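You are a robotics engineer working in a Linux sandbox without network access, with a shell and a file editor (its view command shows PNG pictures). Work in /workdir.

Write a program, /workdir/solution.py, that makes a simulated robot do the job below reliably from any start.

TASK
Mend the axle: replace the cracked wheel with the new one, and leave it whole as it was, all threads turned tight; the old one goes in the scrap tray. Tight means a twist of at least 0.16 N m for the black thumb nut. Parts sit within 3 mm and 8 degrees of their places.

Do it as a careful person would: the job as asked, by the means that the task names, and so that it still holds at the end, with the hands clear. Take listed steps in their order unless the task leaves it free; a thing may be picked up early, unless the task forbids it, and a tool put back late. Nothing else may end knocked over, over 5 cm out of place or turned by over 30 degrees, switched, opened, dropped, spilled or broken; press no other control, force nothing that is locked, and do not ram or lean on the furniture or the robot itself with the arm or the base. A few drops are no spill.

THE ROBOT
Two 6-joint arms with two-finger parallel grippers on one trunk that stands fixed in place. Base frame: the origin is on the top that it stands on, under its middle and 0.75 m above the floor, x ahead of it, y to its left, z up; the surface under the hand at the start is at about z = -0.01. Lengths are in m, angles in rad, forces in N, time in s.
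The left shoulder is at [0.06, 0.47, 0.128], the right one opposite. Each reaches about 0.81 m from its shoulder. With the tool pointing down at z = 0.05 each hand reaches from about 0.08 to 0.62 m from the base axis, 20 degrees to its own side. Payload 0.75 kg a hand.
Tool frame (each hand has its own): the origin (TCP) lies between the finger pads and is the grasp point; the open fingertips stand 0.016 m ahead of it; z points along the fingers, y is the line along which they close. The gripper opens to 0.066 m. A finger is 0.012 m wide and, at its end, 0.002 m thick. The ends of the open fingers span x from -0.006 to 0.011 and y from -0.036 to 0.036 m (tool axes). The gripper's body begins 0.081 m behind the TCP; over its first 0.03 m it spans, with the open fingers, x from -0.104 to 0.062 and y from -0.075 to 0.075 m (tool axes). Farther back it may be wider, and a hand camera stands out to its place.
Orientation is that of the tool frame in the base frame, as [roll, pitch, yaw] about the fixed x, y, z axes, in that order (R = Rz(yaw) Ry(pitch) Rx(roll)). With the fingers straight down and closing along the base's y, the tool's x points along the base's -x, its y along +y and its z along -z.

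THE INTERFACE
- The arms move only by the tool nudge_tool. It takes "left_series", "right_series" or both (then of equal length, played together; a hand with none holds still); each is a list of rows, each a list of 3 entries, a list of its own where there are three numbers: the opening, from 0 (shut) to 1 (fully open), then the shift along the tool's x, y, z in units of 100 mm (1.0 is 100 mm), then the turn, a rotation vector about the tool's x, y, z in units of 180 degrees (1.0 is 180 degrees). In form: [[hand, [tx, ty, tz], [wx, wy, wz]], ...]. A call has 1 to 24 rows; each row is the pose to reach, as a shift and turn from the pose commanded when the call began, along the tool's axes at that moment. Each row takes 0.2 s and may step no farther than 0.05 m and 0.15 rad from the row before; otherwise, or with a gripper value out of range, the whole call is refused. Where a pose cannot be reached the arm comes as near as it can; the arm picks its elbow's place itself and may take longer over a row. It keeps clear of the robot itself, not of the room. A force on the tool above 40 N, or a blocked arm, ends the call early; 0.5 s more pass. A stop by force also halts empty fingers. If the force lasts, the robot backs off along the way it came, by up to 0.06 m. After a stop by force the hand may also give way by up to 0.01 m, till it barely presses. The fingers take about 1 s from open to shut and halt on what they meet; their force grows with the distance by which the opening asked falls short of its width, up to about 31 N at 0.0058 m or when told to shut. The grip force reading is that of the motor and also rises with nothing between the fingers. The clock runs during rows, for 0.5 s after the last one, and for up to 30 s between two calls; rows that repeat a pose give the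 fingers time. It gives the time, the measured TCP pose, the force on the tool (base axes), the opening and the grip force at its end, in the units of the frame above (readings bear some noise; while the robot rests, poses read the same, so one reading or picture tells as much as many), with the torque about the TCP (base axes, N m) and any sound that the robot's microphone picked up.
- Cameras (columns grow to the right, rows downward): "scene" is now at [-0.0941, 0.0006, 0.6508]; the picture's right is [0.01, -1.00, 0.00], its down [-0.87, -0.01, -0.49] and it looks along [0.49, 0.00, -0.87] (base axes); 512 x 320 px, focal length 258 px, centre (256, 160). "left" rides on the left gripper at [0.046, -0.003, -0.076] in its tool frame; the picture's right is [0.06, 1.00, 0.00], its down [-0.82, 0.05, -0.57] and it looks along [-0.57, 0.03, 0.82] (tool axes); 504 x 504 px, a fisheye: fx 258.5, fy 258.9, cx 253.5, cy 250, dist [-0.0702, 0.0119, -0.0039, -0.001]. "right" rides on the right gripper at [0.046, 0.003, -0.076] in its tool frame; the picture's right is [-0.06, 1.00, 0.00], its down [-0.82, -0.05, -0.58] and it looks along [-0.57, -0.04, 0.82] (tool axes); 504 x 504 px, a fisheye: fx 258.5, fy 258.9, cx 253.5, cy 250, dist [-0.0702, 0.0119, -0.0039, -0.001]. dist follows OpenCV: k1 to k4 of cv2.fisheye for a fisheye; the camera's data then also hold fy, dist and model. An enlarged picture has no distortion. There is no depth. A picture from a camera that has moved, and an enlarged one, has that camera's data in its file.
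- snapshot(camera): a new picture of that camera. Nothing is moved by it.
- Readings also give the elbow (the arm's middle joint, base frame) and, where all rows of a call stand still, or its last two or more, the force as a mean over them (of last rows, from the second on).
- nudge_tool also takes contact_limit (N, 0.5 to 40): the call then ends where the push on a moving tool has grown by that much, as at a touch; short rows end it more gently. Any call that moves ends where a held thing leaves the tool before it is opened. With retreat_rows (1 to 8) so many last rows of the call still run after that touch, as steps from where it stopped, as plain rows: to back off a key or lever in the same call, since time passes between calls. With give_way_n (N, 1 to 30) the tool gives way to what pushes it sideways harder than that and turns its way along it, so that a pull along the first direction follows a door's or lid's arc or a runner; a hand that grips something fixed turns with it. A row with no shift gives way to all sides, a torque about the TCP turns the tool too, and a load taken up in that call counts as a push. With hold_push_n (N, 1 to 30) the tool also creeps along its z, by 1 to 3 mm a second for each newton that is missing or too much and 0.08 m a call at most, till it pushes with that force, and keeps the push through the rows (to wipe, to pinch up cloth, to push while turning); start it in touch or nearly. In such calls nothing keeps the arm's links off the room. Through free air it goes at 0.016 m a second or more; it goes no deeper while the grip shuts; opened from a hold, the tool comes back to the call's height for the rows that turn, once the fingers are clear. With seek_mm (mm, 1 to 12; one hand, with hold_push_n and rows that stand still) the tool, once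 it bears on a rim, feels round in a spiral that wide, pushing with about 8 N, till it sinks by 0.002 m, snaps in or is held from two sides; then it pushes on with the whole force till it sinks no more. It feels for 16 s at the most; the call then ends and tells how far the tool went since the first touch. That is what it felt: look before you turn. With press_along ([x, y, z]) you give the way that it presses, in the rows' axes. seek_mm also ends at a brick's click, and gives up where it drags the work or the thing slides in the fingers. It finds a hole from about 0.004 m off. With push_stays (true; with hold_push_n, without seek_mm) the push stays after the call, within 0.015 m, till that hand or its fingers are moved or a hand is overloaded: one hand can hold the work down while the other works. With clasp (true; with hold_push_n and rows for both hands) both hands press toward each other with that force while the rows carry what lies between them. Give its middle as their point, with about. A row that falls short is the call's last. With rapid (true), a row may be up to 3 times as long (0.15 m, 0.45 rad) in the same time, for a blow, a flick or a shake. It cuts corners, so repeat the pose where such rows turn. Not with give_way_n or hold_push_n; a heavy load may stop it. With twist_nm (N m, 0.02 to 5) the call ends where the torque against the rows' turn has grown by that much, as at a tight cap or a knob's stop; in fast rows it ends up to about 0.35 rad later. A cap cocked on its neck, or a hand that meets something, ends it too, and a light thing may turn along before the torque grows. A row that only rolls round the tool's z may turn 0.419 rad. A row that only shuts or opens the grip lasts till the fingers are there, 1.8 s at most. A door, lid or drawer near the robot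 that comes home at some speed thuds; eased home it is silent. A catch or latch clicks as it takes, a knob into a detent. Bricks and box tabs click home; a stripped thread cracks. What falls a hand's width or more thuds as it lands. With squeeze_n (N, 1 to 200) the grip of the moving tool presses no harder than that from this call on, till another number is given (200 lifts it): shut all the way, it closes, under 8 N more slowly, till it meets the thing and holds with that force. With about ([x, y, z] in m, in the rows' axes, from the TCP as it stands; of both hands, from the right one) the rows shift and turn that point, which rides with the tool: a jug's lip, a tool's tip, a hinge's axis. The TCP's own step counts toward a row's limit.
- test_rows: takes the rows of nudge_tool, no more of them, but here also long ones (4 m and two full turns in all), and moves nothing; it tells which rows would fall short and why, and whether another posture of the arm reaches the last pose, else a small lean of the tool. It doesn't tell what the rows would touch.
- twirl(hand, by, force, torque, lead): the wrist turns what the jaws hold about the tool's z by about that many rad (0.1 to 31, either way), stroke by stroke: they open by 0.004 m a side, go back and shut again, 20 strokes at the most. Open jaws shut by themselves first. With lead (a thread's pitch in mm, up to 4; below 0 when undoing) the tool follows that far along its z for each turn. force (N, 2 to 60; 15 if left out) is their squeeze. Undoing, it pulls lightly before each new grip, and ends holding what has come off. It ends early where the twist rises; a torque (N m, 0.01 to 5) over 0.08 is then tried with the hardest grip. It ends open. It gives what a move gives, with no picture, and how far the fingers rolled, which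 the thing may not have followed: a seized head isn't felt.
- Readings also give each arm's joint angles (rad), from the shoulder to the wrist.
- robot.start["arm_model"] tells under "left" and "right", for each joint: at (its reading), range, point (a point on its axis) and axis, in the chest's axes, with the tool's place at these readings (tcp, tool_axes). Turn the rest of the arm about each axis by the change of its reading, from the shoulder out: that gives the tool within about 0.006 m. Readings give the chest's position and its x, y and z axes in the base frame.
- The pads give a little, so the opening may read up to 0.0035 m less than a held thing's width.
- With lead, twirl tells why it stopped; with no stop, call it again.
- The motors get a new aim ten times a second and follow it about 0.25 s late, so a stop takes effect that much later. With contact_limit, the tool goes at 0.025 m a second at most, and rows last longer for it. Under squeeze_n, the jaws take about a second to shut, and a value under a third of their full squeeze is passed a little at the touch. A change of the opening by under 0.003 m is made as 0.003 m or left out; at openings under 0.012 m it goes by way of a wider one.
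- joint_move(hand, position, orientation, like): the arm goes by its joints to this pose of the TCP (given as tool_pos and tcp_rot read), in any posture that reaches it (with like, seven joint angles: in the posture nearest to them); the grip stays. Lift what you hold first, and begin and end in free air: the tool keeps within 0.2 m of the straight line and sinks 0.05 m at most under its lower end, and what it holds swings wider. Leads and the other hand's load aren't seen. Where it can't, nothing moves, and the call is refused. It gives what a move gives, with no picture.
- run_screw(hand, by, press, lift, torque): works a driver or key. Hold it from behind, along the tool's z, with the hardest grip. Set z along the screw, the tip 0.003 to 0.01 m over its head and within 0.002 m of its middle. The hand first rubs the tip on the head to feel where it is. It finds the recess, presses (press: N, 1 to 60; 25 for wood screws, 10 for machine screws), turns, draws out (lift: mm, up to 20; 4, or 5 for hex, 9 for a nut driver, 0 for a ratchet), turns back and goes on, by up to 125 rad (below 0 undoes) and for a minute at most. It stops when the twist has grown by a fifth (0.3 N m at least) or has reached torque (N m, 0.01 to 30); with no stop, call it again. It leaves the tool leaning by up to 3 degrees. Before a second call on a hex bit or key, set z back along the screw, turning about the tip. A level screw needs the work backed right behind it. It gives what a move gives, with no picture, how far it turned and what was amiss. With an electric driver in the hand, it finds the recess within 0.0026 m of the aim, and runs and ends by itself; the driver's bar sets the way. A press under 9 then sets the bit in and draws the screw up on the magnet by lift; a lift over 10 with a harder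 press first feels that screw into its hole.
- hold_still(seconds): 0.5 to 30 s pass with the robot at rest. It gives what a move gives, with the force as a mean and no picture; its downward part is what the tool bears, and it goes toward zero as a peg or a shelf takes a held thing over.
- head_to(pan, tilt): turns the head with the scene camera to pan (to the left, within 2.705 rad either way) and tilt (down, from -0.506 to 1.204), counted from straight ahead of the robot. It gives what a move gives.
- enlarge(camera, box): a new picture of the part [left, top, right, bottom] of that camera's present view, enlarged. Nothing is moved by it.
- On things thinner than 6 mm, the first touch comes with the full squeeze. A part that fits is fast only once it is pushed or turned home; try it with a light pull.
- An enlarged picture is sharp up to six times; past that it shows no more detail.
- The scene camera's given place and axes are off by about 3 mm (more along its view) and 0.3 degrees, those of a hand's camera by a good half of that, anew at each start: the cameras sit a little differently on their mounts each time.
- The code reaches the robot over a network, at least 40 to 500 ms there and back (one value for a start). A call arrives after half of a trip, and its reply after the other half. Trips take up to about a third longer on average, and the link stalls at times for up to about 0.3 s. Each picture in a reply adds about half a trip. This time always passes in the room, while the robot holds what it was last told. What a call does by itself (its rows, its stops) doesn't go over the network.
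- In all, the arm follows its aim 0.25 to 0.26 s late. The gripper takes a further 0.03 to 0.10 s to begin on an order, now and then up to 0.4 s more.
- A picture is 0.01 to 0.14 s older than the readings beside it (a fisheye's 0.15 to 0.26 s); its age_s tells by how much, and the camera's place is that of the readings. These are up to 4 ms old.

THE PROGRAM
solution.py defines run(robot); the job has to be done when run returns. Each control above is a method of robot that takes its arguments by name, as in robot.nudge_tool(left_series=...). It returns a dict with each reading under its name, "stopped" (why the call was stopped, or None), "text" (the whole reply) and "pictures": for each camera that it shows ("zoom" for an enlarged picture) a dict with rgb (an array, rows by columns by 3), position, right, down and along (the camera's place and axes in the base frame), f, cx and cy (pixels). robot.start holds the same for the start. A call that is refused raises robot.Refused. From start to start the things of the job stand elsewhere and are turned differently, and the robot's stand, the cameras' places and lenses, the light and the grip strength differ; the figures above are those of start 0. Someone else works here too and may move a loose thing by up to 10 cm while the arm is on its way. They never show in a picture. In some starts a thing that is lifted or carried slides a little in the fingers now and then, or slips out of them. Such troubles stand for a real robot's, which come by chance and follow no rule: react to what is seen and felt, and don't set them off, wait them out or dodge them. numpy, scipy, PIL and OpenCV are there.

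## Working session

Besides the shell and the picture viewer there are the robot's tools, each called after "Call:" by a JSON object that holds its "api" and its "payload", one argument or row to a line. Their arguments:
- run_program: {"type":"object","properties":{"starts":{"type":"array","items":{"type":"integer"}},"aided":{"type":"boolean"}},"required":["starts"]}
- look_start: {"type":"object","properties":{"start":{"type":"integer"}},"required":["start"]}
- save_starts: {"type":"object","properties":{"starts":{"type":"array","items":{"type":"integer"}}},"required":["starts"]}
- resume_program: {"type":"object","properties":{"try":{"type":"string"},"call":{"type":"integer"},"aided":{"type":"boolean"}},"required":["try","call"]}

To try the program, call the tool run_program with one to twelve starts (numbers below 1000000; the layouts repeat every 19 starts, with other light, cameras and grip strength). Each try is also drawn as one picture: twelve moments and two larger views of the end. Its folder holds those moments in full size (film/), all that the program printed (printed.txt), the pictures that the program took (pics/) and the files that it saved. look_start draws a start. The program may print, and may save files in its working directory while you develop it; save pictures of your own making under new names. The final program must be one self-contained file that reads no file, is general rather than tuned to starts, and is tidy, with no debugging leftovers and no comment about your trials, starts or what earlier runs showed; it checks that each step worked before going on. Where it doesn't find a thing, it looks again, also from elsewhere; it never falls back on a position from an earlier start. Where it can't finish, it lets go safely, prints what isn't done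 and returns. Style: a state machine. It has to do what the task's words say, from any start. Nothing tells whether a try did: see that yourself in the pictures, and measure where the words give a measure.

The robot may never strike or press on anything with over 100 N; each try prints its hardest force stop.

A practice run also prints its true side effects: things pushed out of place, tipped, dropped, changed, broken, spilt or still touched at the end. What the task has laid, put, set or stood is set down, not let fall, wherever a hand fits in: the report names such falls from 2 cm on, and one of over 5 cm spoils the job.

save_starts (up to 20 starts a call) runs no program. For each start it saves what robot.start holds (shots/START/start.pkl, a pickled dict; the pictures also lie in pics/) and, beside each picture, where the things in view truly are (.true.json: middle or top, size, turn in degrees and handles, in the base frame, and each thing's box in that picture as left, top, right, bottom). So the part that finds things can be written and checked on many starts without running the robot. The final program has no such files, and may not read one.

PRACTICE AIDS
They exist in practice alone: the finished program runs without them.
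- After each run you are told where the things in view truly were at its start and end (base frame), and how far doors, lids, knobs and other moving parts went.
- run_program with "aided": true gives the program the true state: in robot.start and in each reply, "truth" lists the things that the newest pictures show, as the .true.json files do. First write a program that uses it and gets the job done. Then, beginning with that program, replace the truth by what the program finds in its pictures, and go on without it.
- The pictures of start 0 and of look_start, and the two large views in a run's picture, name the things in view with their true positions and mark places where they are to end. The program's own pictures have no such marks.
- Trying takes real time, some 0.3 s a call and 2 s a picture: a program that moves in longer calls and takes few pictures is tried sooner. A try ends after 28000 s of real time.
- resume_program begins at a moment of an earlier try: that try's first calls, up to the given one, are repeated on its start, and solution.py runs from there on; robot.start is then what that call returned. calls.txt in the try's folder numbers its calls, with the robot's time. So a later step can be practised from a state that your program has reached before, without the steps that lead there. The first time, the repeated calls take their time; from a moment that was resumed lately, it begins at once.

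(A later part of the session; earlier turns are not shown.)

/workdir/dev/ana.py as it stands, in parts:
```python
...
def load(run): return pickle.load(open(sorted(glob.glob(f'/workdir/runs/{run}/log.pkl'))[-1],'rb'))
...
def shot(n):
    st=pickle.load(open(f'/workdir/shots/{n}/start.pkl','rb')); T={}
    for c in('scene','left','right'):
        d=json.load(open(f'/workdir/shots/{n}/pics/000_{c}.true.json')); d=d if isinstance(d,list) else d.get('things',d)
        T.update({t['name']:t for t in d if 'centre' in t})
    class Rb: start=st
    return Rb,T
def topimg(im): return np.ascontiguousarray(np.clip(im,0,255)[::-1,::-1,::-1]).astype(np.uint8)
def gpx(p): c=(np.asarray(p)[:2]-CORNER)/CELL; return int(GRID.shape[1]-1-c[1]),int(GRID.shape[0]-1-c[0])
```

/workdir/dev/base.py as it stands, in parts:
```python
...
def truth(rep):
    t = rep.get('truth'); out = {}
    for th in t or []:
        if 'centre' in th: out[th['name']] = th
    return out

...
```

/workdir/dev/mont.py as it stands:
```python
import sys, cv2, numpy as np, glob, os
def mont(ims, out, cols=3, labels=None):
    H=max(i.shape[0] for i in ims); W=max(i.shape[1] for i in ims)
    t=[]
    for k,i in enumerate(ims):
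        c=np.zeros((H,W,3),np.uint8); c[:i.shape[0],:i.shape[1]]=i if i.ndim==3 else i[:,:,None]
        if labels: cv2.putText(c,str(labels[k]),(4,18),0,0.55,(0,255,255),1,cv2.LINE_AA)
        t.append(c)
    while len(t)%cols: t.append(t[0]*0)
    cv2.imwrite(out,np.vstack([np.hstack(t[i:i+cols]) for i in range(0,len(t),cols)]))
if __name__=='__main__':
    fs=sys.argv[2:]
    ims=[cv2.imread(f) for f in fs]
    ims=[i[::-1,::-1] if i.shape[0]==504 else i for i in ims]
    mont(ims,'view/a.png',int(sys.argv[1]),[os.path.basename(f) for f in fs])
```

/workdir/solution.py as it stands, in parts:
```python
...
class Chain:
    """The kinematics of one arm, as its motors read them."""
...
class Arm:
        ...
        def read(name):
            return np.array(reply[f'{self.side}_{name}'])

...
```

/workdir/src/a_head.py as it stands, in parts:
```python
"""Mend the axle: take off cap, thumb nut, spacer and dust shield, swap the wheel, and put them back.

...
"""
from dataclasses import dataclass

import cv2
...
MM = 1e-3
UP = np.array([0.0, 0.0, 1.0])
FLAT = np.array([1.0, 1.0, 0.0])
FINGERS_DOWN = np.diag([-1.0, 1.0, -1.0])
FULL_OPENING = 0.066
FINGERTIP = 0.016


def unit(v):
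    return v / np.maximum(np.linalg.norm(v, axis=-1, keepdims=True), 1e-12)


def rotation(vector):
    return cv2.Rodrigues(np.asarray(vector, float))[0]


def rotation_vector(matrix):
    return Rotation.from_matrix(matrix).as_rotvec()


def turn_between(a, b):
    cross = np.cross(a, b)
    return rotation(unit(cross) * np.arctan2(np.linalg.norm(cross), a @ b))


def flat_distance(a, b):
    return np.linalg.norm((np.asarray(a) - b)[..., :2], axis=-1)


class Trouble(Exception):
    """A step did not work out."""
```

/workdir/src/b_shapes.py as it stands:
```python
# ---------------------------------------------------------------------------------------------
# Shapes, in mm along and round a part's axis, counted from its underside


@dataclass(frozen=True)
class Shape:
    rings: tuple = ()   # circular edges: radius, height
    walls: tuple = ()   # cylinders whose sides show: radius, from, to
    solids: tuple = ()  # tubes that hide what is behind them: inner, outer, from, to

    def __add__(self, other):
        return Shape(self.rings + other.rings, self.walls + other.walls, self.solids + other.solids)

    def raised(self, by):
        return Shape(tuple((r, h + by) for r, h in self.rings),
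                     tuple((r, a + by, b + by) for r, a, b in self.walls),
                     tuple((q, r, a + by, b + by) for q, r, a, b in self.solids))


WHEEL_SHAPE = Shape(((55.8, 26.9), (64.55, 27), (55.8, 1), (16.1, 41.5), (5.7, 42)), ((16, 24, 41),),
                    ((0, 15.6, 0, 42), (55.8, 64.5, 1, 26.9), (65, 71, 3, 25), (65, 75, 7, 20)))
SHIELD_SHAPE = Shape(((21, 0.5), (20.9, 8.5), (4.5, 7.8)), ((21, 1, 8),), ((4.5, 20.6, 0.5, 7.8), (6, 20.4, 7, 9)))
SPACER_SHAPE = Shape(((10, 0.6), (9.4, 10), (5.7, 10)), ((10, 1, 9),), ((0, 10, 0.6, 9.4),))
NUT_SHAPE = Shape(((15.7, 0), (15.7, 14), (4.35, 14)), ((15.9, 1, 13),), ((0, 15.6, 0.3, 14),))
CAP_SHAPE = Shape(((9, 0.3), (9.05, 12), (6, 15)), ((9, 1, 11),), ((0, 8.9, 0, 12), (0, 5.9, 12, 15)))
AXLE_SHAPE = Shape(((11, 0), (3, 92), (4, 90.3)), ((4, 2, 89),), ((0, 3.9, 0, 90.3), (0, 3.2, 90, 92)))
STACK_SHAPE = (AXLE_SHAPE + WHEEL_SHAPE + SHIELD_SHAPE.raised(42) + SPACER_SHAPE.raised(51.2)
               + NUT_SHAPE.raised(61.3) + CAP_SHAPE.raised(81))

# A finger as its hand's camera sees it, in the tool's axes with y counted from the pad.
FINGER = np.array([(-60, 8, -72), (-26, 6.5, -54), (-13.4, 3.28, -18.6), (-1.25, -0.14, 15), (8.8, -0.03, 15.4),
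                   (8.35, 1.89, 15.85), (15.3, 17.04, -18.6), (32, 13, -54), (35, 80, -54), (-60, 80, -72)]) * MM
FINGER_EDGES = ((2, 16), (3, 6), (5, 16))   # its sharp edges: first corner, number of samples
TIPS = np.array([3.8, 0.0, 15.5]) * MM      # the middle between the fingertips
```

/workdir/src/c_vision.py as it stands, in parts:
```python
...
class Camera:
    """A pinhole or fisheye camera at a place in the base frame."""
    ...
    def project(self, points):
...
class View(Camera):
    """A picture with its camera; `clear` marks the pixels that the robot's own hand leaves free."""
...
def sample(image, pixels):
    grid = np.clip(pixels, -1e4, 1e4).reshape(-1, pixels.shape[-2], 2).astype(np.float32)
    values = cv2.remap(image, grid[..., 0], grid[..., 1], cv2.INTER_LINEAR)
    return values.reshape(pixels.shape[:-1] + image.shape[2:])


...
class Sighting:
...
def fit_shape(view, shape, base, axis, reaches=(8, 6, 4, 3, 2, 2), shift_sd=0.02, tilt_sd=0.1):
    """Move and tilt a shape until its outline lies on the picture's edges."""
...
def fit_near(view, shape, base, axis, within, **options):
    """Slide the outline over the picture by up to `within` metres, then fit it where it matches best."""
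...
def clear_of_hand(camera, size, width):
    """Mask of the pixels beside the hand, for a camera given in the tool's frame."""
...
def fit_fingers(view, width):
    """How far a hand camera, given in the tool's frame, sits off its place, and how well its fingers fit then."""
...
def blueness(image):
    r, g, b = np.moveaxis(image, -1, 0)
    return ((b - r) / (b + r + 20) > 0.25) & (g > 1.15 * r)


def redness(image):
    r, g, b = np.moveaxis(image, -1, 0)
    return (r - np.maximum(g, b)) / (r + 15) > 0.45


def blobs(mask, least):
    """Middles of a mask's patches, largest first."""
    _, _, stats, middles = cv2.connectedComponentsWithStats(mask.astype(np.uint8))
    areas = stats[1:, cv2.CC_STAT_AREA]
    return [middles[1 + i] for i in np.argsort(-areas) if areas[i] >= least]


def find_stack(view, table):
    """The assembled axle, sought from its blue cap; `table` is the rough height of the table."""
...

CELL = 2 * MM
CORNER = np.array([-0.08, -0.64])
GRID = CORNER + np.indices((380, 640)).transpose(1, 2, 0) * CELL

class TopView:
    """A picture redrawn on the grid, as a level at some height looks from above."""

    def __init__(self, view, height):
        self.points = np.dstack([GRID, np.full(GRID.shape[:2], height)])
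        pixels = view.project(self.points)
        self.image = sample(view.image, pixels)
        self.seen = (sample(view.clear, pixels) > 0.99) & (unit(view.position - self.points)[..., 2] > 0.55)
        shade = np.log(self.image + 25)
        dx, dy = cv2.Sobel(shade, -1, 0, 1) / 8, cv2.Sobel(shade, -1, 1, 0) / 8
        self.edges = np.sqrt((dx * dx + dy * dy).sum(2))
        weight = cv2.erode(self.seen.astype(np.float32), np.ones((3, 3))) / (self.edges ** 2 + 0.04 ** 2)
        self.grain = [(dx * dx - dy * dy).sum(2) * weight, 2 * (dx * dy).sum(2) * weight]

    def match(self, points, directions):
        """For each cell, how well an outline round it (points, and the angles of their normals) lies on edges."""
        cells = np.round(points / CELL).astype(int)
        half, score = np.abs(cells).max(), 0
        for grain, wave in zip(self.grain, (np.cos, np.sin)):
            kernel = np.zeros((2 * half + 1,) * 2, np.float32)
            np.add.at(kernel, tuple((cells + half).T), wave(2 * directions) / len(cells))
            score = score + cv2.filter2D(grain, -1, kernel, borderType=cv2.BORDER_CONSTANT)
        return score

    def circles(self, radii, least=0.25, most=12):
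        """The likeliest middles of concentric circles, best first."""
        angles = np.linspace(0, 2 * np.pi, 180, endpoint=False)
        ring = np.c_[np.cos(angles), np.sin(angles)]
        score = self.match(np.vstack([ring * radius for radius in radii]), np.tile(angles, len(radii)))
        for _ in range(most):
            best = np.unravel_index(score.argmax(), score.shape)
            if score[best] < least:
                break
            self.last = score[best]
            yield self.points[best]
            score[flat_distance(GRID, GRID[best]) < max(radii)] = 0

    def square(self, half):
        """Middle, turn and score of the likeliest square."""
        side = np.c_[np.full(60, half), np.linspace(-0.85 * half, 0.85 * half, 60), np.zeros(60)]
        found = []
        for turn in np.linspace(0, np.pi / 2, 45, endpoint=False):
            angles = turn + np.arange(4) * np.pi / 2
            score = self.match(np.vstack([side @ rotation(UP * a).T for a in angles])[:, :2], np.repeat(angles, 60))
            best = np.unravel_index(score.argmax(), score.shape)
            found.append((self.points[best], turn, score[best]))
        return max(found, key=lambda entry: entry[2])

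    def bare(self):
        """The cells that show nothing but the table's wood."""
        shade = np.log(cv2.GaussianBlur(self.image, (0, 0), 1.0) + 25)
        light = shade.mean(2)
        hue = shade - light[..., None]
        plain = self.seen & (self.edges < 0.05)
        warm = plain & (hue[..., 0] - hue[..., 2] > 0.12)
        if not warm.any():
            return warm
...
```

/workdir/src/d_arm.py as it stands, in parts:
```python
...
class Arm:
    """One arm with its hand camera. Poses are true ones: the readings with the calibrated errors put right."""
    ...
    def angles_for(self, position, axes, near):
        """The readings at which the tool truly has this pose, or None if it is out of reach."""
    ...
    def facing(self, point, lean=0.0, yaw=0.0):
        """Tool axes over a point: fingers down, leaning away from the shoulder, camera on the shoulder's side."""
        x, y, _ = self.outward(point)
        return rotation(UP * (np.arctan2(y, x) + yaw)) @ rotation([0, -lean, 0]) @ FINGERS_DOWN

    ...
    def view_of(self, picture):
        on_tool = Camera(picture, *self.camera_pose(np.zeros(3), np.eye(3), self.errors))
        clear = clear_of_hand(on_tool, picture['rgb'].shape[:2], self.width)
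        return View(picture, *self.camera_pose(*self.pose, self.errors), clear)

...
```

```bash
cd /workdir && for n in 018; do echo "=== $n"; awk '/^def run\(robot\)/{p=1} p' runs/${n}_start13/solution.py | cut -c1-260; cut -c1-200 runs/018_start13/printed.txt | head -50; done; echo; cut -c1-200 runs/013_start13/printed.txt | head -30; echo; cut -c1-200 runs/017_start13/printed.txt | head -30; python - <<'E'
exec(open('/workdir/dev/ana.py').read())
for n in range(19):
    Rb,T=shot(n); c=Chain(Rb.start,'left').shoulder; d=Chain(Rb.start,'right').shoulder
    g=lambda k: np.array(T[k]['centre'][:2]) if k in T else np.full(2,np.nan)
    print(n,'axle',g('cracked wheel'),'new',g('new wheel'),'tray',g('scrap tray'),T.get('scrap tray',{}).get('yaw'),'leaf',g('wheel leaflet'),T.get('wheel leaflet',{}).get('yaw'),'sh',c[:2],d[:2])
print(T['wheel leaflet'])
E
```

```text
=== 018
def run(robot):
    robot = Spy(robot)
    try:
        arms, kw = restore(robot); axle = kw['axle']; spots = kw['spots']; a = arms['right']; robot.tag = 'w'
        a.correct(0.004 * UP); a.set_opening(0.044); a.look_at(axle + 0.08 * UP, 0.035); tr(robot, 'black thumb nut')
        z = 0.0705 + 0.017
        for i in range(12):
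            a.set_opening(0.042, squeeze_n=200); a.roll(-2.7 - a.rolled); p = axle + z * UP
            R = turn_between(a.pose[1][:, 2], -UP) @ a.pose[1]
            a.settle(p, R, 1.2e-3, 1.5e-3)
            a.set_opening(0, squeeze_n=10); show(a, 'shut', p)
            if i == 0: a.lower(p - 0.01 * UP, push=2); show(a, 'pressed', p)
            if i == 7: checkpoint('seat', robot, arms, **kw)
            rep = a.roll(5.4, 1.25e-3 * 5.4 / 6.28, twist_nm=0.2); z -= 1.25e-3 * 5.4 / 6.28; show(a, f'turned {a.rolled:.2f}', axle + z * UP)
            a.look_at(axle + 0.08 * UP, 0.035); tr(robot, 'black thumb nut')
            if rep['stopped']: break
        checkpoint('seated', robot, arms, **kw)
    finally:
        robot.save()
    truth black thumb nut ([0.28, -0.003, 0.129], 19.0, 0)
[492] shut t=612.5 p=[269.85  -3.66 146.35] miss=[-0.41 -0.25 -0.29] F=[-0.2 -1.1  0.7] M=[0.14 0.08 0.01] w=30.8 gf=9.3
[493] pressed t=613.3 p=[269.85  -3.56 146.36] miss=[-0.41 -0.15 -0.28] F=[-1.3  0.6  4.3] M=[-0.04  0.13 -0.05] w=30.8 gf=8.9
[494] turned 2.68 t=617.5 p=[270.56  -3.94 144.94] miss=[ 0.29 -0.54 -0.62] F=[2.9 4.2 6.5] M=[-0.08  0.05  0.11] w=30.5 gf=8.5
    truth black thumb nut ([0.28, -0.003, 0.128], 73.0, 0)
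[501] shut t=627.4 p=[270.75  -2.85 146.48] miss=[0.48 0.55 0.91] F=[-0.9 -2.8 -0.1] M=[-0.07  0.03 -0.01] w=31.3 gf=8.8
[502] turned 2.70 t=630.8 p=[270.46  -3.04 145.28] miss=[0.19 0.37 0.79] F=[-2.  -2.5 -0.1] M=[0.03 0.1  0.13] w=31.3 gf=8.8
    truth black thumb nut ([0.28, -0.003, 0.127], 125.0, 0)
[508] shut t=639.8 p=[269.67  -3.9  143.39] miss=[-0.6 -0.5 -1.1] F=[-1.3 -1.7 -0.1] M=[-0.09 -0.02 -0.06] w=31.3 gf=8.6
[509] turned 2.69 t=644.0 p=[270.66  -4.28 142.71] miss=[ 0.39 -0.87 -0.71] F=[-1.4 -3.5  0.2] M=[ 0.05 -0.08  0.07] w=31.3 gf=9.0
    truth black thumb nut ([0.28, -0.003, 0.126], 177.0, 0)
[513] shut t=651.0 p=[271.35  -2.19 143.29] miss=[ 1.08  1.21 -0.13] F=[-0.8 -0.9 -0.5] M=[-0.01 -0.11 -0.1 ] w=30.8 gf=8.2
[514] turned 2.69 t=654.5 p=[270.55  -2.   142.69] miss=[0.29 1.41 0.35] F=[ 1.5  1.4 -0.2] M=[-0.04 -0.04  0.13] w=30.8 gf=8.6
    truth black thumb nut ([0.28, -0.003, 0.125], -132.0, 0)
[519] shut t=662.4 p=[268.89  -4.37 141.22] miss=[-1.38 -0.96 -1.12] F=[-1.3 -2.2  0.4] M=[ 0.04  0.02 -0.03] w=30.8 gf=8.1
[520] turned 2.69 t=667.4 p=[270.58  -5.05 140.83] miss=[ 0.31 -1.64 -0.44] F=[1.3 2.6 0.5] M=[0.09 0.01 0.13] w=30.5 gf=7.9
    truth black thumb nut ([0.28, -0.003, 0.124], -76.0, 0)
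[525] shut t=675.4 p=[271.16  -2.66 140.79] miss=[ 0.9   0.75 -0.48] F=[-2.7 -4.5 -0.1] M=[ 0.17 -0.06 -0.09] w=31.1 gf=8.0
[526] turned 2.69 t=678.8 p=[270.56  -1.26 140.49] miss=[0.29 2.14 0.3 ] F=[ 0.7  0.4 -0.8] M=[0.   0.   0.09] w=30.5 gf=9.4
    truth black thumb nut ([0.28, -0.003, 0.123], -19.0, 0)
[530] shut t=685.7 p=[270.96  -2.75 140.8 ] miss=[0.7  0.65 0.61] F=[-0.5 -1.2  0. ] M=[ 0.05  0.05 -0.05] w=31.3 gf=9.4
[531] turned 2.68 t=689.1 p=[270.66  -2.25 140.3 ] miss=[0.39 1.15 1.18] F=[1.9 3.3 0.8] M=[-0.11 -0.01  0.17] w=31.3 gf=9.3
    truth black thumb nut ([0.28, -0.003, 0.122], 37.0, 0)
[535] shut t=696.2 p=[270.08  -3.34 139.51] miss=[-0.18  0.07  0.4 ] F=[-0.6 -1.9 -0.1] M=[-0.01 -0.01  0.03] w=31.3 gf=8.9
CHECKPOINT seat call 535
  <536 nudge_tool> stopped in row 6 (right hand): the torque grew by the amount asked; the commanded pose is now the measured one stopped in row 6 (right hand): the torque grew by the amount asked; th
[536] turned -0.90 t=698.8 p=[276.28 -15.09 137.58] miss=[  6.02 -11.69  -0.47] F=[-0.8 -5.2 -0.6] M=[ 0.01  0.   -0.11] w=25.4 gf=7.1
    truth black thumb nut ([0.28, -0.003, 0.122], 26.0, 0)
CHECKPOINT seated call 537

[124] turned 0.0877 t=217.1 p=[271.34  -2.64 147.54] miss=[ 0.47 -0.03 -0.07] F=[-1.1 -3.7  0. ] M=[ 0.04 -0.08 -0.07] w=30.5 gf=33.3
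[125]    pulled t=217.9 p=[271.21  -2.79 151.55] miss=[ 0.35 -0.18  3.94] F=[-2.4 -7.4 -4.5] M=[ 0.11 -0.12 -0.09] w=30.5 gf=33.5
    truth black thumb nut ([0.28, -0.003, 0.135], 162.0, 1)
    truth black thumb nut ([0.28, -0.003, 0.135], 162.0, 1)
[128]  t=219.5 p=[270.69  -3.44 193.79] F=[ -4.9 -10.1  -3.2] M=[ 0.04 -0.06 -0.06] w=30.5 gf=32.4
    truth black thumb nut ([0.281, -0.001, 0.177], 8.0, 2)
CHECKPOINT nut3 call 130

lies [ 0.31  0.92 -0.21] 0.71
True
[371] at t=480.8 p=[ 204.76 -148.72   16.26] miss=[-0.56  0.36  0.12] F=[0.  0.4 2.2] M=[-0.1  -0.01  0.03] w=45.6 gf=0.0
held [ 0.26 -0.   17.01] [-0.71 -0.11 16.98] [-0.1   0.12] 0.76
OFF nut (0, 0) True [-0.08 -0.46 80.84] [2.4 3.4 2.8]
OFF nut (1.5, 0) False [ 0.63 -0.39 91.47] [-0.7  3.7 10.3]
  <419 nudge_tool> stopped in row 2 (right hand): it sank and bears again, or is held from two sides; the commanded pose is now the measured one the right tool went since the first touch: [-0.0008, -0
  seek [-0.05 -0.08 71.45] [2.6 2.9 5.5] 526.3
OFF nut (0, -1.5) True [ 0.26 -0.97 83.3 ] [ 4.8 10.8  1.9]
OFF nut (-2.5, 0) False [-3.1   1.43 93.67] [3.6 6.5 8.8]
  <451 nudge_tool>  the right tool went since the first touch: [-0.0023, -0.0064, 0.0]
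  seek [-5.61 -5.41 93.32] [-1.8 -5.4  1.3] 567.8
OFF nut (0, 2.5) False [ 0.86  4.43 93.34] [3.6 8.1 8.7]
  <460 nudge_tool> stopped in row 2 (right hand): it sank and bears again, or is held from two sides; the commanded pose is now the measured one the right tool went since the first touch: [-0.001, -0.
  seek [ 0.49 -0.11 81.35] [3.1 5.5 5.8] 584.5
OFF nut (0, 0) True [-0.07  0.24 83.19] [3.3 6.6 2. ]
seated [ 0.12 -0.11 80.72] [2.4 7.  7.2]
    truth black thumb nut ([0.28, -0.003, 0.139], 17.0, 7)
CHECKPOINT start call 484
0 axle [ 0.27 -0.03] new [0.36 0.14] tray [ 0.23 -0.22] -116.0 leaf [0.63 0.06] -89.0 sh [0.06 0.47] [ 0.06 -0.47]
1 axle [0.19 0.01] new [0.12 0.29] tray [ 0.2 -0.2] -100.0 leaf [0.55 0.03] -73.0 sh [0.06 0.47] [ 0.06 -0.47]
2 axle [0.27 0.04] new [0.2  0.18] tray [ 0.35 -0.26] -80.0 leaf [ 0.65 -0.03] -80.0 sh [0.06 0.47] [ 0.06 -0.47]
3 axle [0.22 0.04] new [0.33 0.23] tray [ 0.38 -0.24] -116.0 leaf [0.59 0.08] -84.0 sh [0.06 0.47] [ 0.06 -0.47]
4 axle [ 0.26 -0.03] new [0.31 0.11] tray [ 0.42 -0.27] -78.0 leaf [ 0.65 -0.04] -87.0 sh [0.06 0.47] [ 0.06 -0.47]
5 axle [ 0.27 -0.08] new [0.36 0.07] tray [ 0.32 -0.36] -106.0 leaf [ 0.62 -0.14] -99.0 sh [0.06 0.47] [ 0.06 -0.47]
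6 axle [ 0.19 -0.07] new [0.18 0.16] tray [ 0.29 -0.31] -100.0 leaf [ 0.55 -0.09] -89.0 sh [0.06 0.47] [ 0.06 -0.47]
7 axle [ 0.22 -0.01] new [0.27 0.28] tray [ 0.25 -0.3 ] -84.0 leaf [0.56 0.06] -85.0 sh [0.06 0.47] [ 0.06 -0.47]
8 axle [0.29 0.04] new [0.26 0.17] tray [ 0.28 -0.23] -76.0 leaf [0.64 0.1 ] -75.0 sh [0.06 0.47] [ 0.06 -0.47]
9 axle [ 0.25 -0.03] new [0.28 0.24] tray [ 0.18 -0.24] -95.0 leaf [ 0.59 -0.1 ] -104.0 sh [0.06 0.47] [ 0.06 -0.47]
10 axle [0.24 0.01] new [0.21 0.18] tray [ 0.18 -0.26] -98.0 leaf [ 0.55 -0.1 ] -111.0 sh [0.06 0.47] [ 0.06 -0.47]
11 axle [ 0.28 -0.01] new [0.28 0.22] tray [ 0.2  -0.28] -58.0 leaf [ 0.62 -0.07] -93.0 sh [0.06 0.47] [ 0.06 -0.47]
12 axle [ 0.2  -0.01] new [0.24 0.17] tray [ 0.24 -0.2 ] -97.0 leaf [0.54 0.1 ] -87.0 sh [0.06 0.47] [ 0.06 -0.47]
13 axle [ 0.28 -0.  ] new [0.26 0.28] tray [ 0.3 -0.3] -70.0 leaf [0.62 0.07] -78.0 sh [0.06 0.47] [ 0.06 -0.47]
14 axle [0.21 0.04] new [0.29 0.22] tray [ 0.28 -0.14] -75.0 leaf [0.59 0.12] -90.0 sh [0.06 0.47] [ 0.06 -0.47]
15 axle [0.24 0.  ] new [0.17 0.3 ] tray [ 0.17 -0.23] -75.0 leaf [0.61 0.04] -91.0 sh [0.06 0.47] [ 0.06 -0.47]
16 axle [ 0.3  -0.03] new [0.3  0.23] tray [ 0.32 -0.33] -116.0 leaf [ 0.63 -0.13] -95.0 sh [0.06 0.47] [ 0.06 -0.47]
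17 axle [0.24 0.04] new [0.09 0.28] tray [ 0.34 -0.23] -84.0 leaf [0.62 0.07] -89.0 sh [0.06 0.47] [ 0.06 -0.47]
18 axle [0.19 0.02] new [0.24 0.19] tray [ 0.27 -0.2 ] -74.0 leaf [0.5  0.13] -63.0 sh [0.06 0.47] [ 0.06 -0.47]
{'name': 'wheel leaflet', 'centre': [0.496, 0.129, 0.129], 'size': [0.42, 0.193, 0.265], 'yaw': -63.0, 'tilt': 0, 'foot_top_z': [-0.003, 0.262], 'box': [265, 134, 493, 423]}
```

```bash
cd /workdir && python - <<'E'
exec(open('/workdir/dev/ana.py').read())
Rb,T=shot(13); a=Arm(Rb,'right'); print(a.chain.limits.T, a.chain.zero)
sh=a.chain.shoulder
for z in (0.017,0.06,0.1,0.2,0.25,0.34):
    out=[]
    for r in (0.19,0.24,0.28,0.31,0.45,0.5,0.52,0.55,0.58):
        p=np.r_[sh[:2]+r*np.array([0.6,0.8]),z]; q=a.angles_for(p,a.facing(p),a.chain.zero)
        out.append('   none    ' if q is None else f'{q[1]:5.2f}/{q[2]:5.2f}/{q[4]:4.2f}')
    print(z,' '.join(out))
for lean in (0,0.15,0.3,0.4,0.5):
    p=np.r_[sh[:2]+0.586*np.array([0.6,0.8]),0.21]; print(lean,a.angles_for(p,a.facing(p,lean),a.chain.zero))
p=np.r_[sh[:2]+0.24*np.array([0.6,0.8]),0.1]
for y in (0,1,2,2.6,-2.6,3): print(y,a.angles_for(p,a.facing(p,0.3,y),a.chain.zero*[1,1,1,1,1,0]))
ims=[]
for yaws in [(0,),(0,2.1,-2.1),(0.8,2.4,-0.8,-2.4),(0,1.3,2.6,-1.3,-2.6)]:
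    p=np.array([0.305,-0.28,0.34]); n=0
    for y in yaws:
        a.angles=a.angles_for(p,a.facing(p,0,y),a.chain.zero*[1,1,1,1,1,0]); n=n+TopView(a.view_of(a.lens),0).seen
    im=topimg(np.dstack([n*60]*3)); cv2.circle(im,gpx(sh),5,(0,0,255)); cv2.circle(im,gpx([0.25,0]),37,(0,0,255)); ims.append(im)
mont(ims,'view/a.png',2)
E
```

```text
[[-3.05 -1.82  0.03 -3.05 -1.83 -3.05]
 [ 3.05  1.22  3.11  3.05  2.2   3.05]] [1.05 0.24 1.02 0.   1.9  1.04]
0.017 -0.25/ 2.63/0.77 -0.09/ 2.47/0.77  0.02/ 2.33/0.80  0.10/ 2.21/0.83  0.48/ 1.62/1.05  0.63/ 1.35/1.16  0.70/ 1.22/1.22  0.82/ 1.00/1.32  0.97/ 0.70/1.47
0.06 -0.39/ 2.55/0.98 -0.21/ 2.40/0.95 -0.08/ 2.27/0.96  0.01/ 2.16/0.98  0.41/ 1.57/1.16  0.57/ 1.29/1.28  0.65/ 1.16/1.33  0.78/ 0.93/1.44  0.96/ 0.58/1.60
0.1 -0.47/ 2.46/1.15 -0.29/ 2.32/1.11 -0.16/ 2.19/1.11 -0.06/ 2.09/1.12  0.37/ 1.50/1.28  0.54/ 1.22/1.39  0.62/ 1.08/1.44  0.76/ 0.82/1.56  1.03/ 0.31/1.80
0.2 -0.56/ 2.18/1.53 -0.39/ 2.05/1.48 -0.26/ 1.94/1.46 -0.16/ 1.84/1.46  0.32/ 1.24/1.59  0.53/ 0.90/1.72  0.64/ 0.70/1.80    none        none    
0.25 -0.56/ 2.01/1.69 -0.39/ 1.89/1.64 -0.26/ 1.78/1.63 -0.16/ 1.68/1.63  0.34/ 1.04/1.77  0.61/ 0.58/1.95    none        none        none    
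0.34 -0.48/ 1.65/1.98 -0.33/ 1.53/1.94 -0.20/ 1.41/1.93 -0.10/ 1.30/1.94    none        none        none        none        none    
0 None
0.15 None
0.3 [ 0.93  0.7   0.6   0.    1.54 -0.  ]
0.4 [ 0.93  0.57  0.85 -0.    1.32 -0.  ]
0.5 [ 0.93  0.48  1.03 -0.    1.13 -0.  ]
0 [ 0.93 -0.49  2.51 -0.    0.82 -0.  ]
1 [ 0.69 -0.37  2.42  0.33  1.02 -1.4 ]
2 [ 0.73 -0.18  2.24  0.25  1.26 -2.3 ]
2.6 [ 0.82 -0.11  2.17  0.13  1.35 -2.75]
-2.6 [ 1.03 -0.11  2.17 -0.13  1.35  2.75]
3 [ 0.9  -0.09  2.15  0.03  1.38 -3.04]
```

View /workdir/view/a.png

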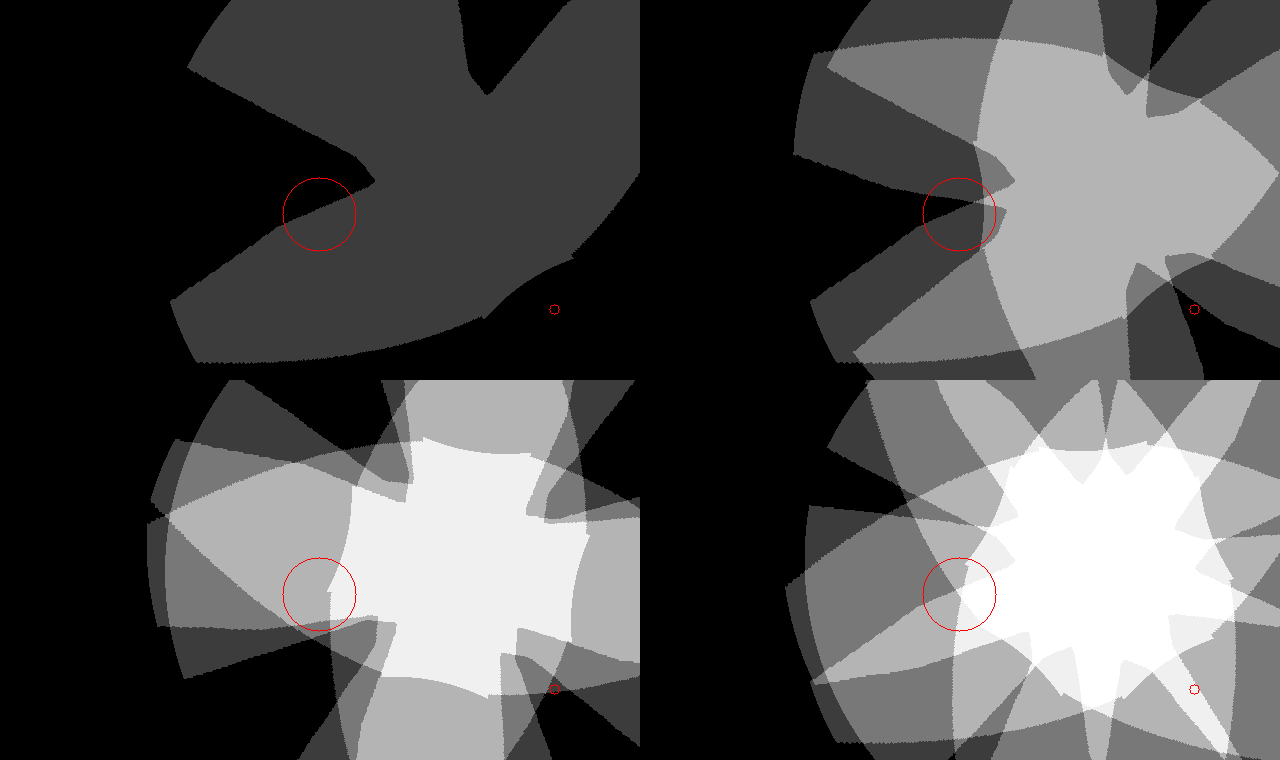

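```bash
cd /workdir && mkdir -p old && cp -r src old/src_v0 && python - <<'E'
import re
p='src/c_vision.py'; s=open(p).read()
i=s.index('class TopView:')
s=s[:i]+'''class TopView:
    """What some pictures show of a level at some height, redrawn on the grid."""

    def __init__(self, views, height):
        self.points = np.dstack([GRID, np.full(GRID.shape[:2], height)])
        count, grain, self.bare = 0, 0, False
        for view in views:
            pixels = view.project(self.points)
            seen = (sample(view.clear, pixels) > 0.99) & (unit(view.position - self.points)[..., 2] > 0.62)
            shade = np.log(sample(view.image, pixels) + 25)
            dx, dy = cv2.Sobel(shade, -1, 0, 1) / 8, cv2.Sobel(shade, -1, 1, 0) / 8
            edges = (dx * dx + dy * dy).sum(2)
            count = count + seen.astype(np.float32)
            grain = grain + np.array([dx * dx - dy * dy, 2 * dx * dy]).sum(3) * seen / (edges + 0.04 ** 2)
            self.bare = self.bare | wood(shade, seen & (edges < 0.05 ** 2))
        self.seen, self.grain = count > 0, grain / np.maximum(count, 1)

    def match(self, points, directions):
        """For each cell, how well an outline round it (points, and the angles of their normals) lies on edges."""
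        cells = np.round(points / CELL).astype(int)
        half, score = np.abs(cells).max(), 0
        for grain, wave in zip(self.grain, (np.cos, np.sin)):
            kernel = np.zeros((2 * half + 1,) * 2, np.float32)
            np.add.at(kernel, tuple((cells + half).T), wave(2 * directions) / len(cells))
            score = score + cv2.filter2D(grain, -1, kernel, borderType=cv2.BORDER_CONSTANT)
        return score

    def circles(self, radii, least=0.25, most=40):
        """The likeliest middles of concentric circles, best first."""
        angles = np.linspace(0, 2 * np.pi, 180, endpoint=False)
        ring = np.c_[np.cos(angles), np.sin(angles)]
        score = self.match(np.vstack([ring * radius for radius in radii]), np.tile(angles, len(radii)))
        for _ in range(most):
            best = np.unravel_index(score.argmax(), score.shape)
            if score[best] < least:
                break
            yield self.points[best]
            score[flat_distance(GRID, GRID[best]) < max(radii)] = 0

    def square(self, half):
        """Middle, turn and score of the likeliest square."""
        found = []
        for turn in np.linspace(0, np.pi / 2, 45, endpoint=False):
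            points, directions = square_outline(half, turn)
            score = self.match(points[:, :2], directions)
            best = np.unravel_index(score.argmax(), score.shape)
            found.append((self.points[best], turn, score[best]))
        return max(found, key=lambda entry: entry[2])
'''
s=s.replace('''def blobs(mask, least):''','''def wood(shade, plain):
    """Which of a picture's plain pixels have the table's colour; `shade` is the picture's logarithm."""
    shade = cv2.GaussianBlur(shade, (0, 0), 1.0)
    light = shade.mean(2)
    hue = shade - light[..., None]
    warm = plain & (hue[..., 0] - hue[..., 2] > 0.12)
    if not warm.any():
        return warm
    usual = np.median(hue[warm], 0)
    return (plain & (np.linalg.norm(hue - usual, axis=2) < 0.5 * np.linalg.norm(usual))
            & (np.abs(light - np.median(light[warm])) < 0.45))


def colour_at(view, points):
    """The name of the colour that most of these points show, or None if they are out of view."""
    pixels = view.project(points)
    seen = sample(view.clear, pixels) > 0.99
    if seen.mean() < 0.3:
        return None
    colour = np.median(sample(view.image, pixels)[seen], 0)
    if blueness(colour) or redness(colour):
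        return 'blue' if blueness(colour) else 'red'
    return 'black' if colour.sum() < 0.45 * np.percentile(view.image.sum(2)[view.clear > 0], 80) else 'grey'


def blobs(mask, least):''')
open(p,'w').write(s)

p='src/a_head.py'; s=open(p).read()
s=s.replace('from dataclasses import dataclass\n','from contextlib import suppress\nfrom dataclasses import dataclass\nfrom enum import Enum, auto\n')
s=s.replace('''class Trouble(Exception):''','''def circle(radius, count=36):
    angles = np.linspace(0, 2 * np.pi, count, endpoint=False)
    return radius * np.c_[np.cos(angles), np.sin(angles), np.zeros(count)]


def square_outline(half, turn, count=60):
    """Points along the sides of a square, and the angles of their normals."""
    side = half * np.c_[np.ones(count), np.linspace(-0.9, 0.9, count), np.zeros(count)]
    angles = turn + np.arange(4) * np.pi / 2
    return np.vstack([side @ rotation(UP * angle).T for angle in angles]), np.repeat(angles, count)


class Trouble(Exception):''').replace('FINGERTIP = 0.016\n','')
open(p,'w').write(s)

p='src/b_shapes.py'; s=open(p).read()
i=s.index('WHEEL_SHAPE ='); j=s.index('# A finger as')
s=s[:i]+'''@dataclass(frozen=True)
class Part:
    name: str
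    shape: Shape
    colours: tuple          # what it may look like
    radius: float
    height: float           # of its widest upper edge
    seat: float             # of its underside over the axle's shoulder
    grip_width: float
    grip_height: float      # of the fingertips over its underside

    @property
    def opening(self):
        return self.grip_width + 16 * MM


AXLE_SHAPE = Shape(((11, 0), (3, 92), (4, 90.3)), ((4, 2, 89),), ((0, 3.9, 0, 90.3), (0, 3.2, 90, 92)))
WHEEL_SHAPE = Shape(((55.8, 26.9), (64.55, 27), (55.8, 1), (16.1, 41.5), (5.7, 42)), ((16, 24, 41),),
                    ((0, 15.6, 0, 42), (55.8, 64.5, 1, 26.9), (65, 71, 3, 25), (65, 75, 7, 20)))
SHIELD_SHAPE = Shape(((21, 0.5), (20.9, 8.5), (4.5, 7.8)), ((21, 1, 8),), ((4.5, 20.6, 0.5, 7.8), (6, 20.4, 7, 9)))
SPACER_SHAPE = Shape(((10, 0.6), (9.4, 10), (5.7, 10)), ((10, 1, 9),), ((0, 10, 0.6, 9.4),))
NUT_SHAPE = Shape(((15.7, 0), (15.7, 14), (4.35, 14)), ((15.9, 1, 13),), ((0, 15.6, 0.3, 14),))
CAP_SHAPE = Shape(((9, 0.3), (9.05, 12), (6, 15)), ((9, 1, 11),), ((0, 8.9, 0, 12), (0, 5.9, 12, 15)))

OLD_WHEEL = Part('cracked wheel', WHEEL_SHAPE, ('grey',), 75 * MM, 27 * MM, 0.0, 32 * MM, 27 * MM)
NEW_WHEEL = Part('new wheel', WHEEL_SHAPE, ('black',), 75 * MM, 27 * MM, 0.0, 32 * MM, 27 * MM)
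SHIELD = Part('dust shield', SHIELD_SHAPE, ('red',), 21 * MM, 9 * MM, 42 * MM, 42 * MM, 2 * MM)
SPACER = Part('spacer', SPACER_SHAPE, ('grey', 'black'), 10 * MM, 10 * MM, 51.2 * MM, 20 * MM, 2.5 * MM)
NUT = Part('thumb nut', NUT_SHAPE, ('black',), 16 * MM, 14 * MM, 61.3 * MM, 32 * MM, 2 * MM)
CAP = Part('axle cap', CAP_SHAPE, ('blue',), 9 * MM, 13 * MM, 81 * MM, 18 * MM, 2 * MM)

SHOULDER_HEIGHT = 60 * MM   # of the axle's shoulder, on which the wheel lies, over the table
AXLE_LENGTH = 92 * MM
THREAD_START = 70 * MM      # where the loose nut comes to rest
THREAD_PITCH = 1.25 * MM
TRAY_HALF, TRAY_HEIGHT, TRAY_FLOOR = 98 * MM, 32 * MM, 4 * MM


def axle_below(height):
    """The axle with the parts that have their seats under a height."""
    parts = [part for part in (NEW_WHEEL, SHIELD, SPACER, NUT, CAP) if part.seat < height]
    return sum((part.shape.raised(part.seat / MM) for part in parts), AXLE_SHAPE)


STACK_SHAPE = axle_below(AXLE_LENGTH)

'''+s[j:]
s=s.replace("# Shapes, in mm along and round a part's axis, counted from its underside","# The things").replace('''class Shape:
''','''class Shape:
    """Something round, in mm from its axis and from its underside."""

''')
s=s.rstrip('\n')+'''
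# The hand's bulk in layers: x from, x to, half width, share of the opening that adds to it, z.
HAND_LAYERS = ((-2, 10, 5, 0.5, 16), (-8, 13, 11, 0.5, 5), (-14, 16, 19, 0.5, -10), (-28, 33, 30, 0.5, -25),
               (-60, 68, 75, 0, -54), (-104, 68, 75, 0, -75))


'''
open(p,'w').write(s)
E
cat > src/d_arm.py <<'E'


# ---------------------------------------------------------------------------------------------
# Arms


class Chain:
    """The kinematics of one arm, as its motors read them."""

    JOINTS = [0, 1, 3, 4, 5, 6]

    def __init__(self, start, side):
        model, chest = start['arm_model'][side], np.array(start['chest position'])
        self.zero = np.array(model['at'])[self.JOINTS]
        self.limits = np.array(model['range'])[self.JOINTS]
        self.points = np.array(model['point'])[self.JOINTS] + chest
        self.axes = unit(np.array(model['axis'])[self.JOINTS])
        self.tool = np.array(model['tcp']) + chest
        self.tool_axes = Rotation.from_matrix(np.array(model['tool_axes']).T).as_matrix()
        self.shoulder = self.points[1]

    def unfold(self, angles):
        """Tool position, tool axes and Jacobian at these joint angles."""
        turn, shift, axes, points = np.eye(3), np.zeros(3), [], []
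        for axis, point, angle in zip(self.axes, self.points, angles - self.zero):
            axes.append(turn @ axis)
            points.append(turn @ point + shift)
            joint = rotation(axis * angle)
            shift, turn = shift + turn @ (point - joint @ point), turn @ joint
        position = turn @ self.tool + shift
        return position, turn @ self.tool_axes, np.hstack([np.cross(axes, position - points), axes]).T

    def pose(self, angles):
        return self.unfold(angles)[:2]

    def solve(self, position, axes, angles):
        """Joint angles near the given ones that reach a pose, or None."""
        for _ in range(40):
            here, here_axes, jacobian = self.unfold(angles)
            miss = np.r_[position - here, rotation_vector(axes @ here_axes.T)]
            if np.abs(miss).max() < 1e-6:
                return angles
            step = np.linalg.solve(jacobian.T @ jacobian + 1e-7 * np.eye(6), jacobian.T @ miss)
            angles = angles + step * min(1, 0.3 / np.abs(step).max())
        return None


class Arm:
    """One arm with its hand camera. Poses are true ones: the readings with the calibrated errors put right."""

    # How far a joint's aim has to lead before friction lets the joint follow.
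    LEAD = np.array([4.0, 7.5, 3.0, 0.5, 1.5, 2.5]) * 1e-3
    STIFFNESS = np.array([43, 265, 227, 78, 37, 10.0])    # N m per rad that a joint is held off its aim
    # Expected size of the errors: joint zeros, sag of three joints, camera shift, camera turn.
    ERROR_SD = np.r_[[0.06] * 6, [0.03] * 3, [0.002] * 3, [0.004] * 3]

    def __init__(self, robot, side):
        self.robot, self.side = robot, side
        self.sign = 1 if side == 'left' else -1
        self.chain = Chain(robot.start, side)
        self.errors = np.zeros(len(self.ERROR_SD))
        self.opening, self.least_width = FULL_OPENING, 0.0
        self.aim = self.chain.zero
        self.heard = ''
        self.note(robot.start)
        self.lens = robot.start['pictures'][side]
        position, axes = self.chain.pose(self.angles)
        lens_axes = np.array([self.lens[key] for key in ('right', 'down', 'along')])
        self.mount = axes.T @ (self.lens['position'] - position)
        self.mount_axes = Rotation.from_matrix(lens_axes @ axes).as_matrix()
        self.tips_quality, self.tips_seen = -1.0, None
        self.find_fingers(self.lens)

    def note(self, reply):
        """Take the readings from a reply."""
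        def read(name):
            return np.array(reply[f'{self.side}_{name}'])

        coarse = read('joint angles')[Chain.JOINTS]
        fine = self.chain.solve(read('tool_pos'), Rotation.from_euler('xyz', read('tcp_rot')).as_matrix(), coarse)
        self.angles = coarse if fine is None else fine
        self.aim = np.clip(self.aim, self.angles - self.LEAD, self.angles + self.LEAD)
        self.width, self.force, self.moment = float(read('gripper_width')), read('ft_force'), read('moment')
        self.heard += ''.join(line for line in reply['text'].splitlines() if line.startswith('heard'))

    # Geometry

    def joint_errors(self, angles, errors):
        sagging = [1, 2, 4]
        offsets = errors[:6].copy()
        offsets[sagging] -= errors[6:9] * self.chain.unfold(angles)[2][2, sagging]
        return offsets

    def true_pose(self, angles, errors):
        return self.chain.pose(angles + self.joint_errors(angles, errors))

    def camera_pose(self, position, axes, errors):
        return position + axes @ (self.mount + errors[9:12]), self.mount_axes @ (axes @ rotation(errors[12:15])).T

    @property
    def pose(self):
        return self.true_pose(self.angles, self.errors)

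    @property
    def jacobian(self):
        return self.chain.unfold(self.angles + self.errors[:6])[2]

    @property
    def rolled(self):
        """How far the hand is turned about the fingers' direction from the middle of its range."""
        return float(-self.sign * self.angles[5])

    def angles_for(self, position, axes, near):
        """The readings at which the tool truly has this pose, or None if it is out of reach."""
        true = self.chain.solve(position, axes, near + self.errors[:6])
        if true is None:
            return None
        angles = true - self.joint_errors(true - self.joint_errors(true, self.errors), self.errors)
        inside = np.all((angles > self.chain.limits[:, 0]) & (angles < self.chain.limits[:, 1]))
        return angles if inside else None

    def strain(self, position, axes):
        """How far a pose swings the elbow back behind the shoulder, or stretches the arm out."""
        angles = self.angles_for(position, axes, self.chain.zero * [1, 1, 1, 0, 1, 0])
        if angles is None:
            return np.inf
        return max(0.0, -0.18 - angles[1]) + max(0.0, 0.7 - angles[2])

    def reach(self, point):
        return flat_distance(point, self.chain.shoulder)

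    def outward(self, point):
        return unit((point - self.chain.shoulder) * FLAT)

    def facing(self, point, lean=0.0, yaw=0.0):
        """Tool axes over a point: fingers down, leaning away from the shoulder, camera on the shoulder's side."""
        x, y, _ = self.outward(point)
        return rotation(UP * (np.arctan2(y, x) + yaw)) @ rotation([0, -lean, 0]) @ FINGERS_DOWN

    # Moving

    def send(self, steps, **options):
        """Send shifts and turns as rows of nudge_tool; tells whether a limit among the options stopped them."""
        rows = [[self.opening / FULL_OPENING, (shift / 0.1).tolist(), (turn / np.pi).tolist()] for shift, turn in steps]
        reply = self.robot.nudge_tool(**{f'{self.side}_series': rows}, **options)
        self.note(reply)
        if self.least_width and self.width < self.least_width:
            self.least_width = 0.0
            raise Trouble(f'the {self.side} hand has lost its hold')
        if reply['stopped'] and not options:
            raise Trouble(reply['stopped'])
        return bool(reply['stopped'])

    def play(self, aims):
        """Take the joints through a list of aims."""
        for first in range(0, len(aims), 24):
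            origin, origin_axes = self.chain.pose(self.aim)
            batch = aims[first:first + 24]
            self.aim = batch[-1]
            self.send([(origin_axes.T @ (position - origin), rotation_vector(origin_axes.T @ axes))
                       for position, axes in map(self.chain.pose, batch)])

    def line(self, position, turn, speed):
        """Joint aims along a straight line, each leading by what its friction takes; None if out of reach."""
        start, start_axes = self.pose
        count = int(max(np.linalg.norm(position - start) / (0.2 * speed), np.linalg.norm(turn) / 0.08)) + 1
        angles, lead, aims = self.angles, self.aim - self.angles, []
        for t in np.arange(1, count + 1) / count:
            t = t * t * (3 - 2 * t)
            before = angles
            angles = self.angles_for(start + t * (position - start), rotation(t * turn) @ start_axes, before)
            if angles is None:
                return None
            change = angles - before
            lead = np.clip(lead + change * np.abs(change) / 1e-3, -self.LEAD, self.LEAD)
            aims.append(angles + lead)
        return aims

    def move(self, position, axes=None, speed=0.1):
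        turn = np.zeros(3) if axes is None else rotation_vector(axes @ self.pose[1].T)
        aims = self.line(position, turn, speed)
        if aims is None and abs(unit(turn)[2]) > 0.8:
            aims = self.line(position, turn - 2 * np.pi * unit(turn), speed)
        if aims is None:
            raise Trouble(f'the {self.side} arm cannot reach {np.round(position, 3)}')
        self.play(aims + aims[-1:])

    def correct(self, miss):
        """Shift by a little: up and down with the whole arm, sideways with the wrist, which sticks the least."""
        jacobian = self.jacobian
        change = np.linalg.solve(jacobian, np.r_[miss * UP, 0, 0, 0])
        change[3:5] += np.linalg.solve(jacobian[:2, 3:5], miss[:2])
        self.play([self.aim + change])

    def settle(self, position, axes, within=0.6 * MM, height=2.5 * MM):
        """Move, and correct until the tool stands within the tolerances."""
        for _ in range(10):
            here, here_axes = self.pose
            miss, turn = position - here, np.linalg.norm(rotation_vector(axes @ here_axes.T))
            if turn > 0.03 or np.linalg.norm(miss) > 6 * MM:
                self.move(position, axes, speed=0.04)
            elif abs(miss[2]) > height:
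                self.correct(0.8 * miss)
            elif np.linalg.norm(miss[:2]) > within:
                self.correct(0.8 * miss * FLAT)
            else:
                break

    def press(self, force):
        """Bear down by so many newtons more (or less), without pushing sideways."""
        self.ease_by(-force * self.jacobian[2] / self.STIFFNESS)

    def relax(self):
        """Stop pushing and twisting, so that the hand stays where it is when the fingers open."""
        self.ease_by(self.jacobian.T @ np.r_[self.force, self.moment] / self.STIFFNESS)

    def ease_by(self, change):
        self.play(np.linspace(self.aim, self.aim + change, int(np.abs(change).max() / 0.02) + 2)[1:])

    def lower(self, position, step=2 * MM, push=3.0):
        """Step down to a position, keeping over it, until something bears the tool; returns the height left."""
        free, moving = [2.0, 2.0], True
        for _ in range(int((self.pose[0] - position)[2] / step) + 20):
            miss = position - self.pose[0]
            if miss[2] > -0.5 * MM:
                break
            if moving or self.force[2] < np.median(free) - 2:
                self.correct(np.r_[0.7 * miss[:2], np.clip(miss[2], -step, -1.2 * MM)])
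            elif self.force[2] < np.median(free) + push:
                self.press(1.5)
            else:
                break
            moving = (position - self.pose[0])[2] - miss[2] > 0.4 * MM
            if moving:
                free.append(self.force[2])
        return (self.pose[0] - position)[2]

    def pull(self, limit):
        """Pull upward harder and harder, up to a force; tells whether what is held has come along."""
        start = self.pose[0][2]
        for _ in range(int(limit / 4) + 6):
            self.press(-4)
            if self.pose[0][2] > start + 3 * MM:
                return True
            if self.force[2] < -limit:
                break
        self.relax()
        return False

    def roll(self, angle, advance=0.0, step=0.4, **options):
        """Turn about the fingers' direction while advancing along it."""
        count = int(abs(angle) / step) + 1
        self.aim = self.aim - self.sign * angle * np.eye(6)[5]
        shares = np.r_[np.arange(1, count + 1) / count, 1, 1]
        return self.send([(UP * advance * t, UP * angle * t) for t in shares], **options)

    def set_opening(self, width):
        self.opening, self.least_width = float(np.clip(width, 0, FULL_OPENING)), 0.0
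        self.play([self.aim] * 3)

    def grip(self, width):
        """Shut the fingers on something of this width, and watch from then on that it stays between them."""
        self.set_opening(0)
        if not width - 5 * MM < self.width < width + 3 * MM:
            raise Trouble(f'the fingers closed to {self.width / MM:.0f} mm instead of {width / MM:.0f} mm')
        self.least_width = self.width - 7 * MM

    # Looking

    def view_of(self, picture):
        on_tool = Camera(picture, *self.camera_pose(np.zeros(3), np.eye(3), self.errors))
        clear = clear_of_hand(on_tool, picture['rgb'].shape[:2], self.width)
        return View(picture, *self.camera_pose(*self.pose, self.errors), clear)

    def find_fingers(self, picture):
        """Learn where the fingertips are for the camera, if this picture shows them better than those before."""
        shift, quality = fit_fingers(View(picture, self.mount, self.mount_axes), self.width)
        if quality > self.tips_quality:
            self.tips_quality, self.errors[9:12] = quality, shift
            self.tips_seen = self.mount_axes @ (TIPS - self.mount - shift)

    def look(self):
        return self.view_of(self.robot.snapshot(camera=self.side)['pictures'][self.side])

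    def look_at(self, point, radius):
        """A picture of what lies within a radius of a point, enlarged where that helps."""
        camera = Camera(self.lens, *self.camera_pose(*self.pose, self.errors))
        half = max(camera.focal[0] * radius / np.linalg.norm(point - camera.position), 42)
        if half > 140:
            return self.look()
        size = np.array(self.lens['rgb'].shape[1::-1])
        middle = np.clip(camera.project(point), half, size - half)
        box = [int(edge) for edge in np.r_[middle - half, middle + half]]
        return self.view_of(self.robot.enlarge(camera=self.side, box=box)['pictures']['zoom'])


def fit_arm_errors(records):
    """Fit the arms' errors so that all sightings of an upright thing agree; returns its place.

    A record is an arm, its joint readings, and a point on the thing and its direction in the camera's frame.
    """
    arms = list(dict.fromkeys(record[0] for record in records))
    scale = np.r_[[0.01] * 3, np.tile(Arm.ERROR_SD, len(arms))]

    def unpack(x):
        return x[:3], dict(zip(arms, x[3:].reshape(len(arms), -1)))

    def sightings(errors):
        for arm, angles, point, axis in records:
            eye, eye_axes = arm.camera_pose(*arm.true_pose(angles, errors[arm]), errors[arm])
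            yield eye + point @ eye_axes, axis @ eye_axes, np.linalg.norm(point)

    def misses(x):
        place, errors = unpack(x)
        rows = [x[3:] / scale[3:]]
        for arm in arms:
            eye, eye_axes = arm.camera_pose(np.zeros(3), np.eye(3), errors[arm])
            rows.append((eye + arm.tips_seen @ eye_axes - TIPS) / (0.2 * MM))
        for point, axis, distance in sightings(errors):
            rows += [(point - place) / (0.0022 * distance), axis[:2] / (0.017 * distance)]
        return np.concatenate(rows)

    guess = np.concatenate([next(sightings({arm: arm.errors for arm in arms}))[0]] + [arm.errors for arm in arms])
    place, errors = unpack(least_squares(misses, guess, x_scale=scale, loss='soft_l1', f_scale=2, ftol=1e-5).x)
    for arm in arms:
        arm.errors = errors[arm]
    return place
E
cat > src/e_table.py <<'E'


# ---------------------------------------------------------------------------------------------
# The table


def hand_outline(opening):
    """Points round the hand's bulk, in the tool's axes."""
    square = square_outline(1.0, 0.0, 9)[0]
    return np.vstack([square * [(b - a) / 2, half + share * opening / MM, 0] + [(a + b) / 2, 0, z]
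                      for a, b, half, share, z in HAND_LAYERS]) * MM


def has_colour(view, part, base):
    return colour_at(view, base + circle(0.88 * part.radius) + 0.75 * part.height * UP) in part.colours


def sight_lying(view, part, place):
    """Where a part lies flat, if the picture shows it near a place; else None."""
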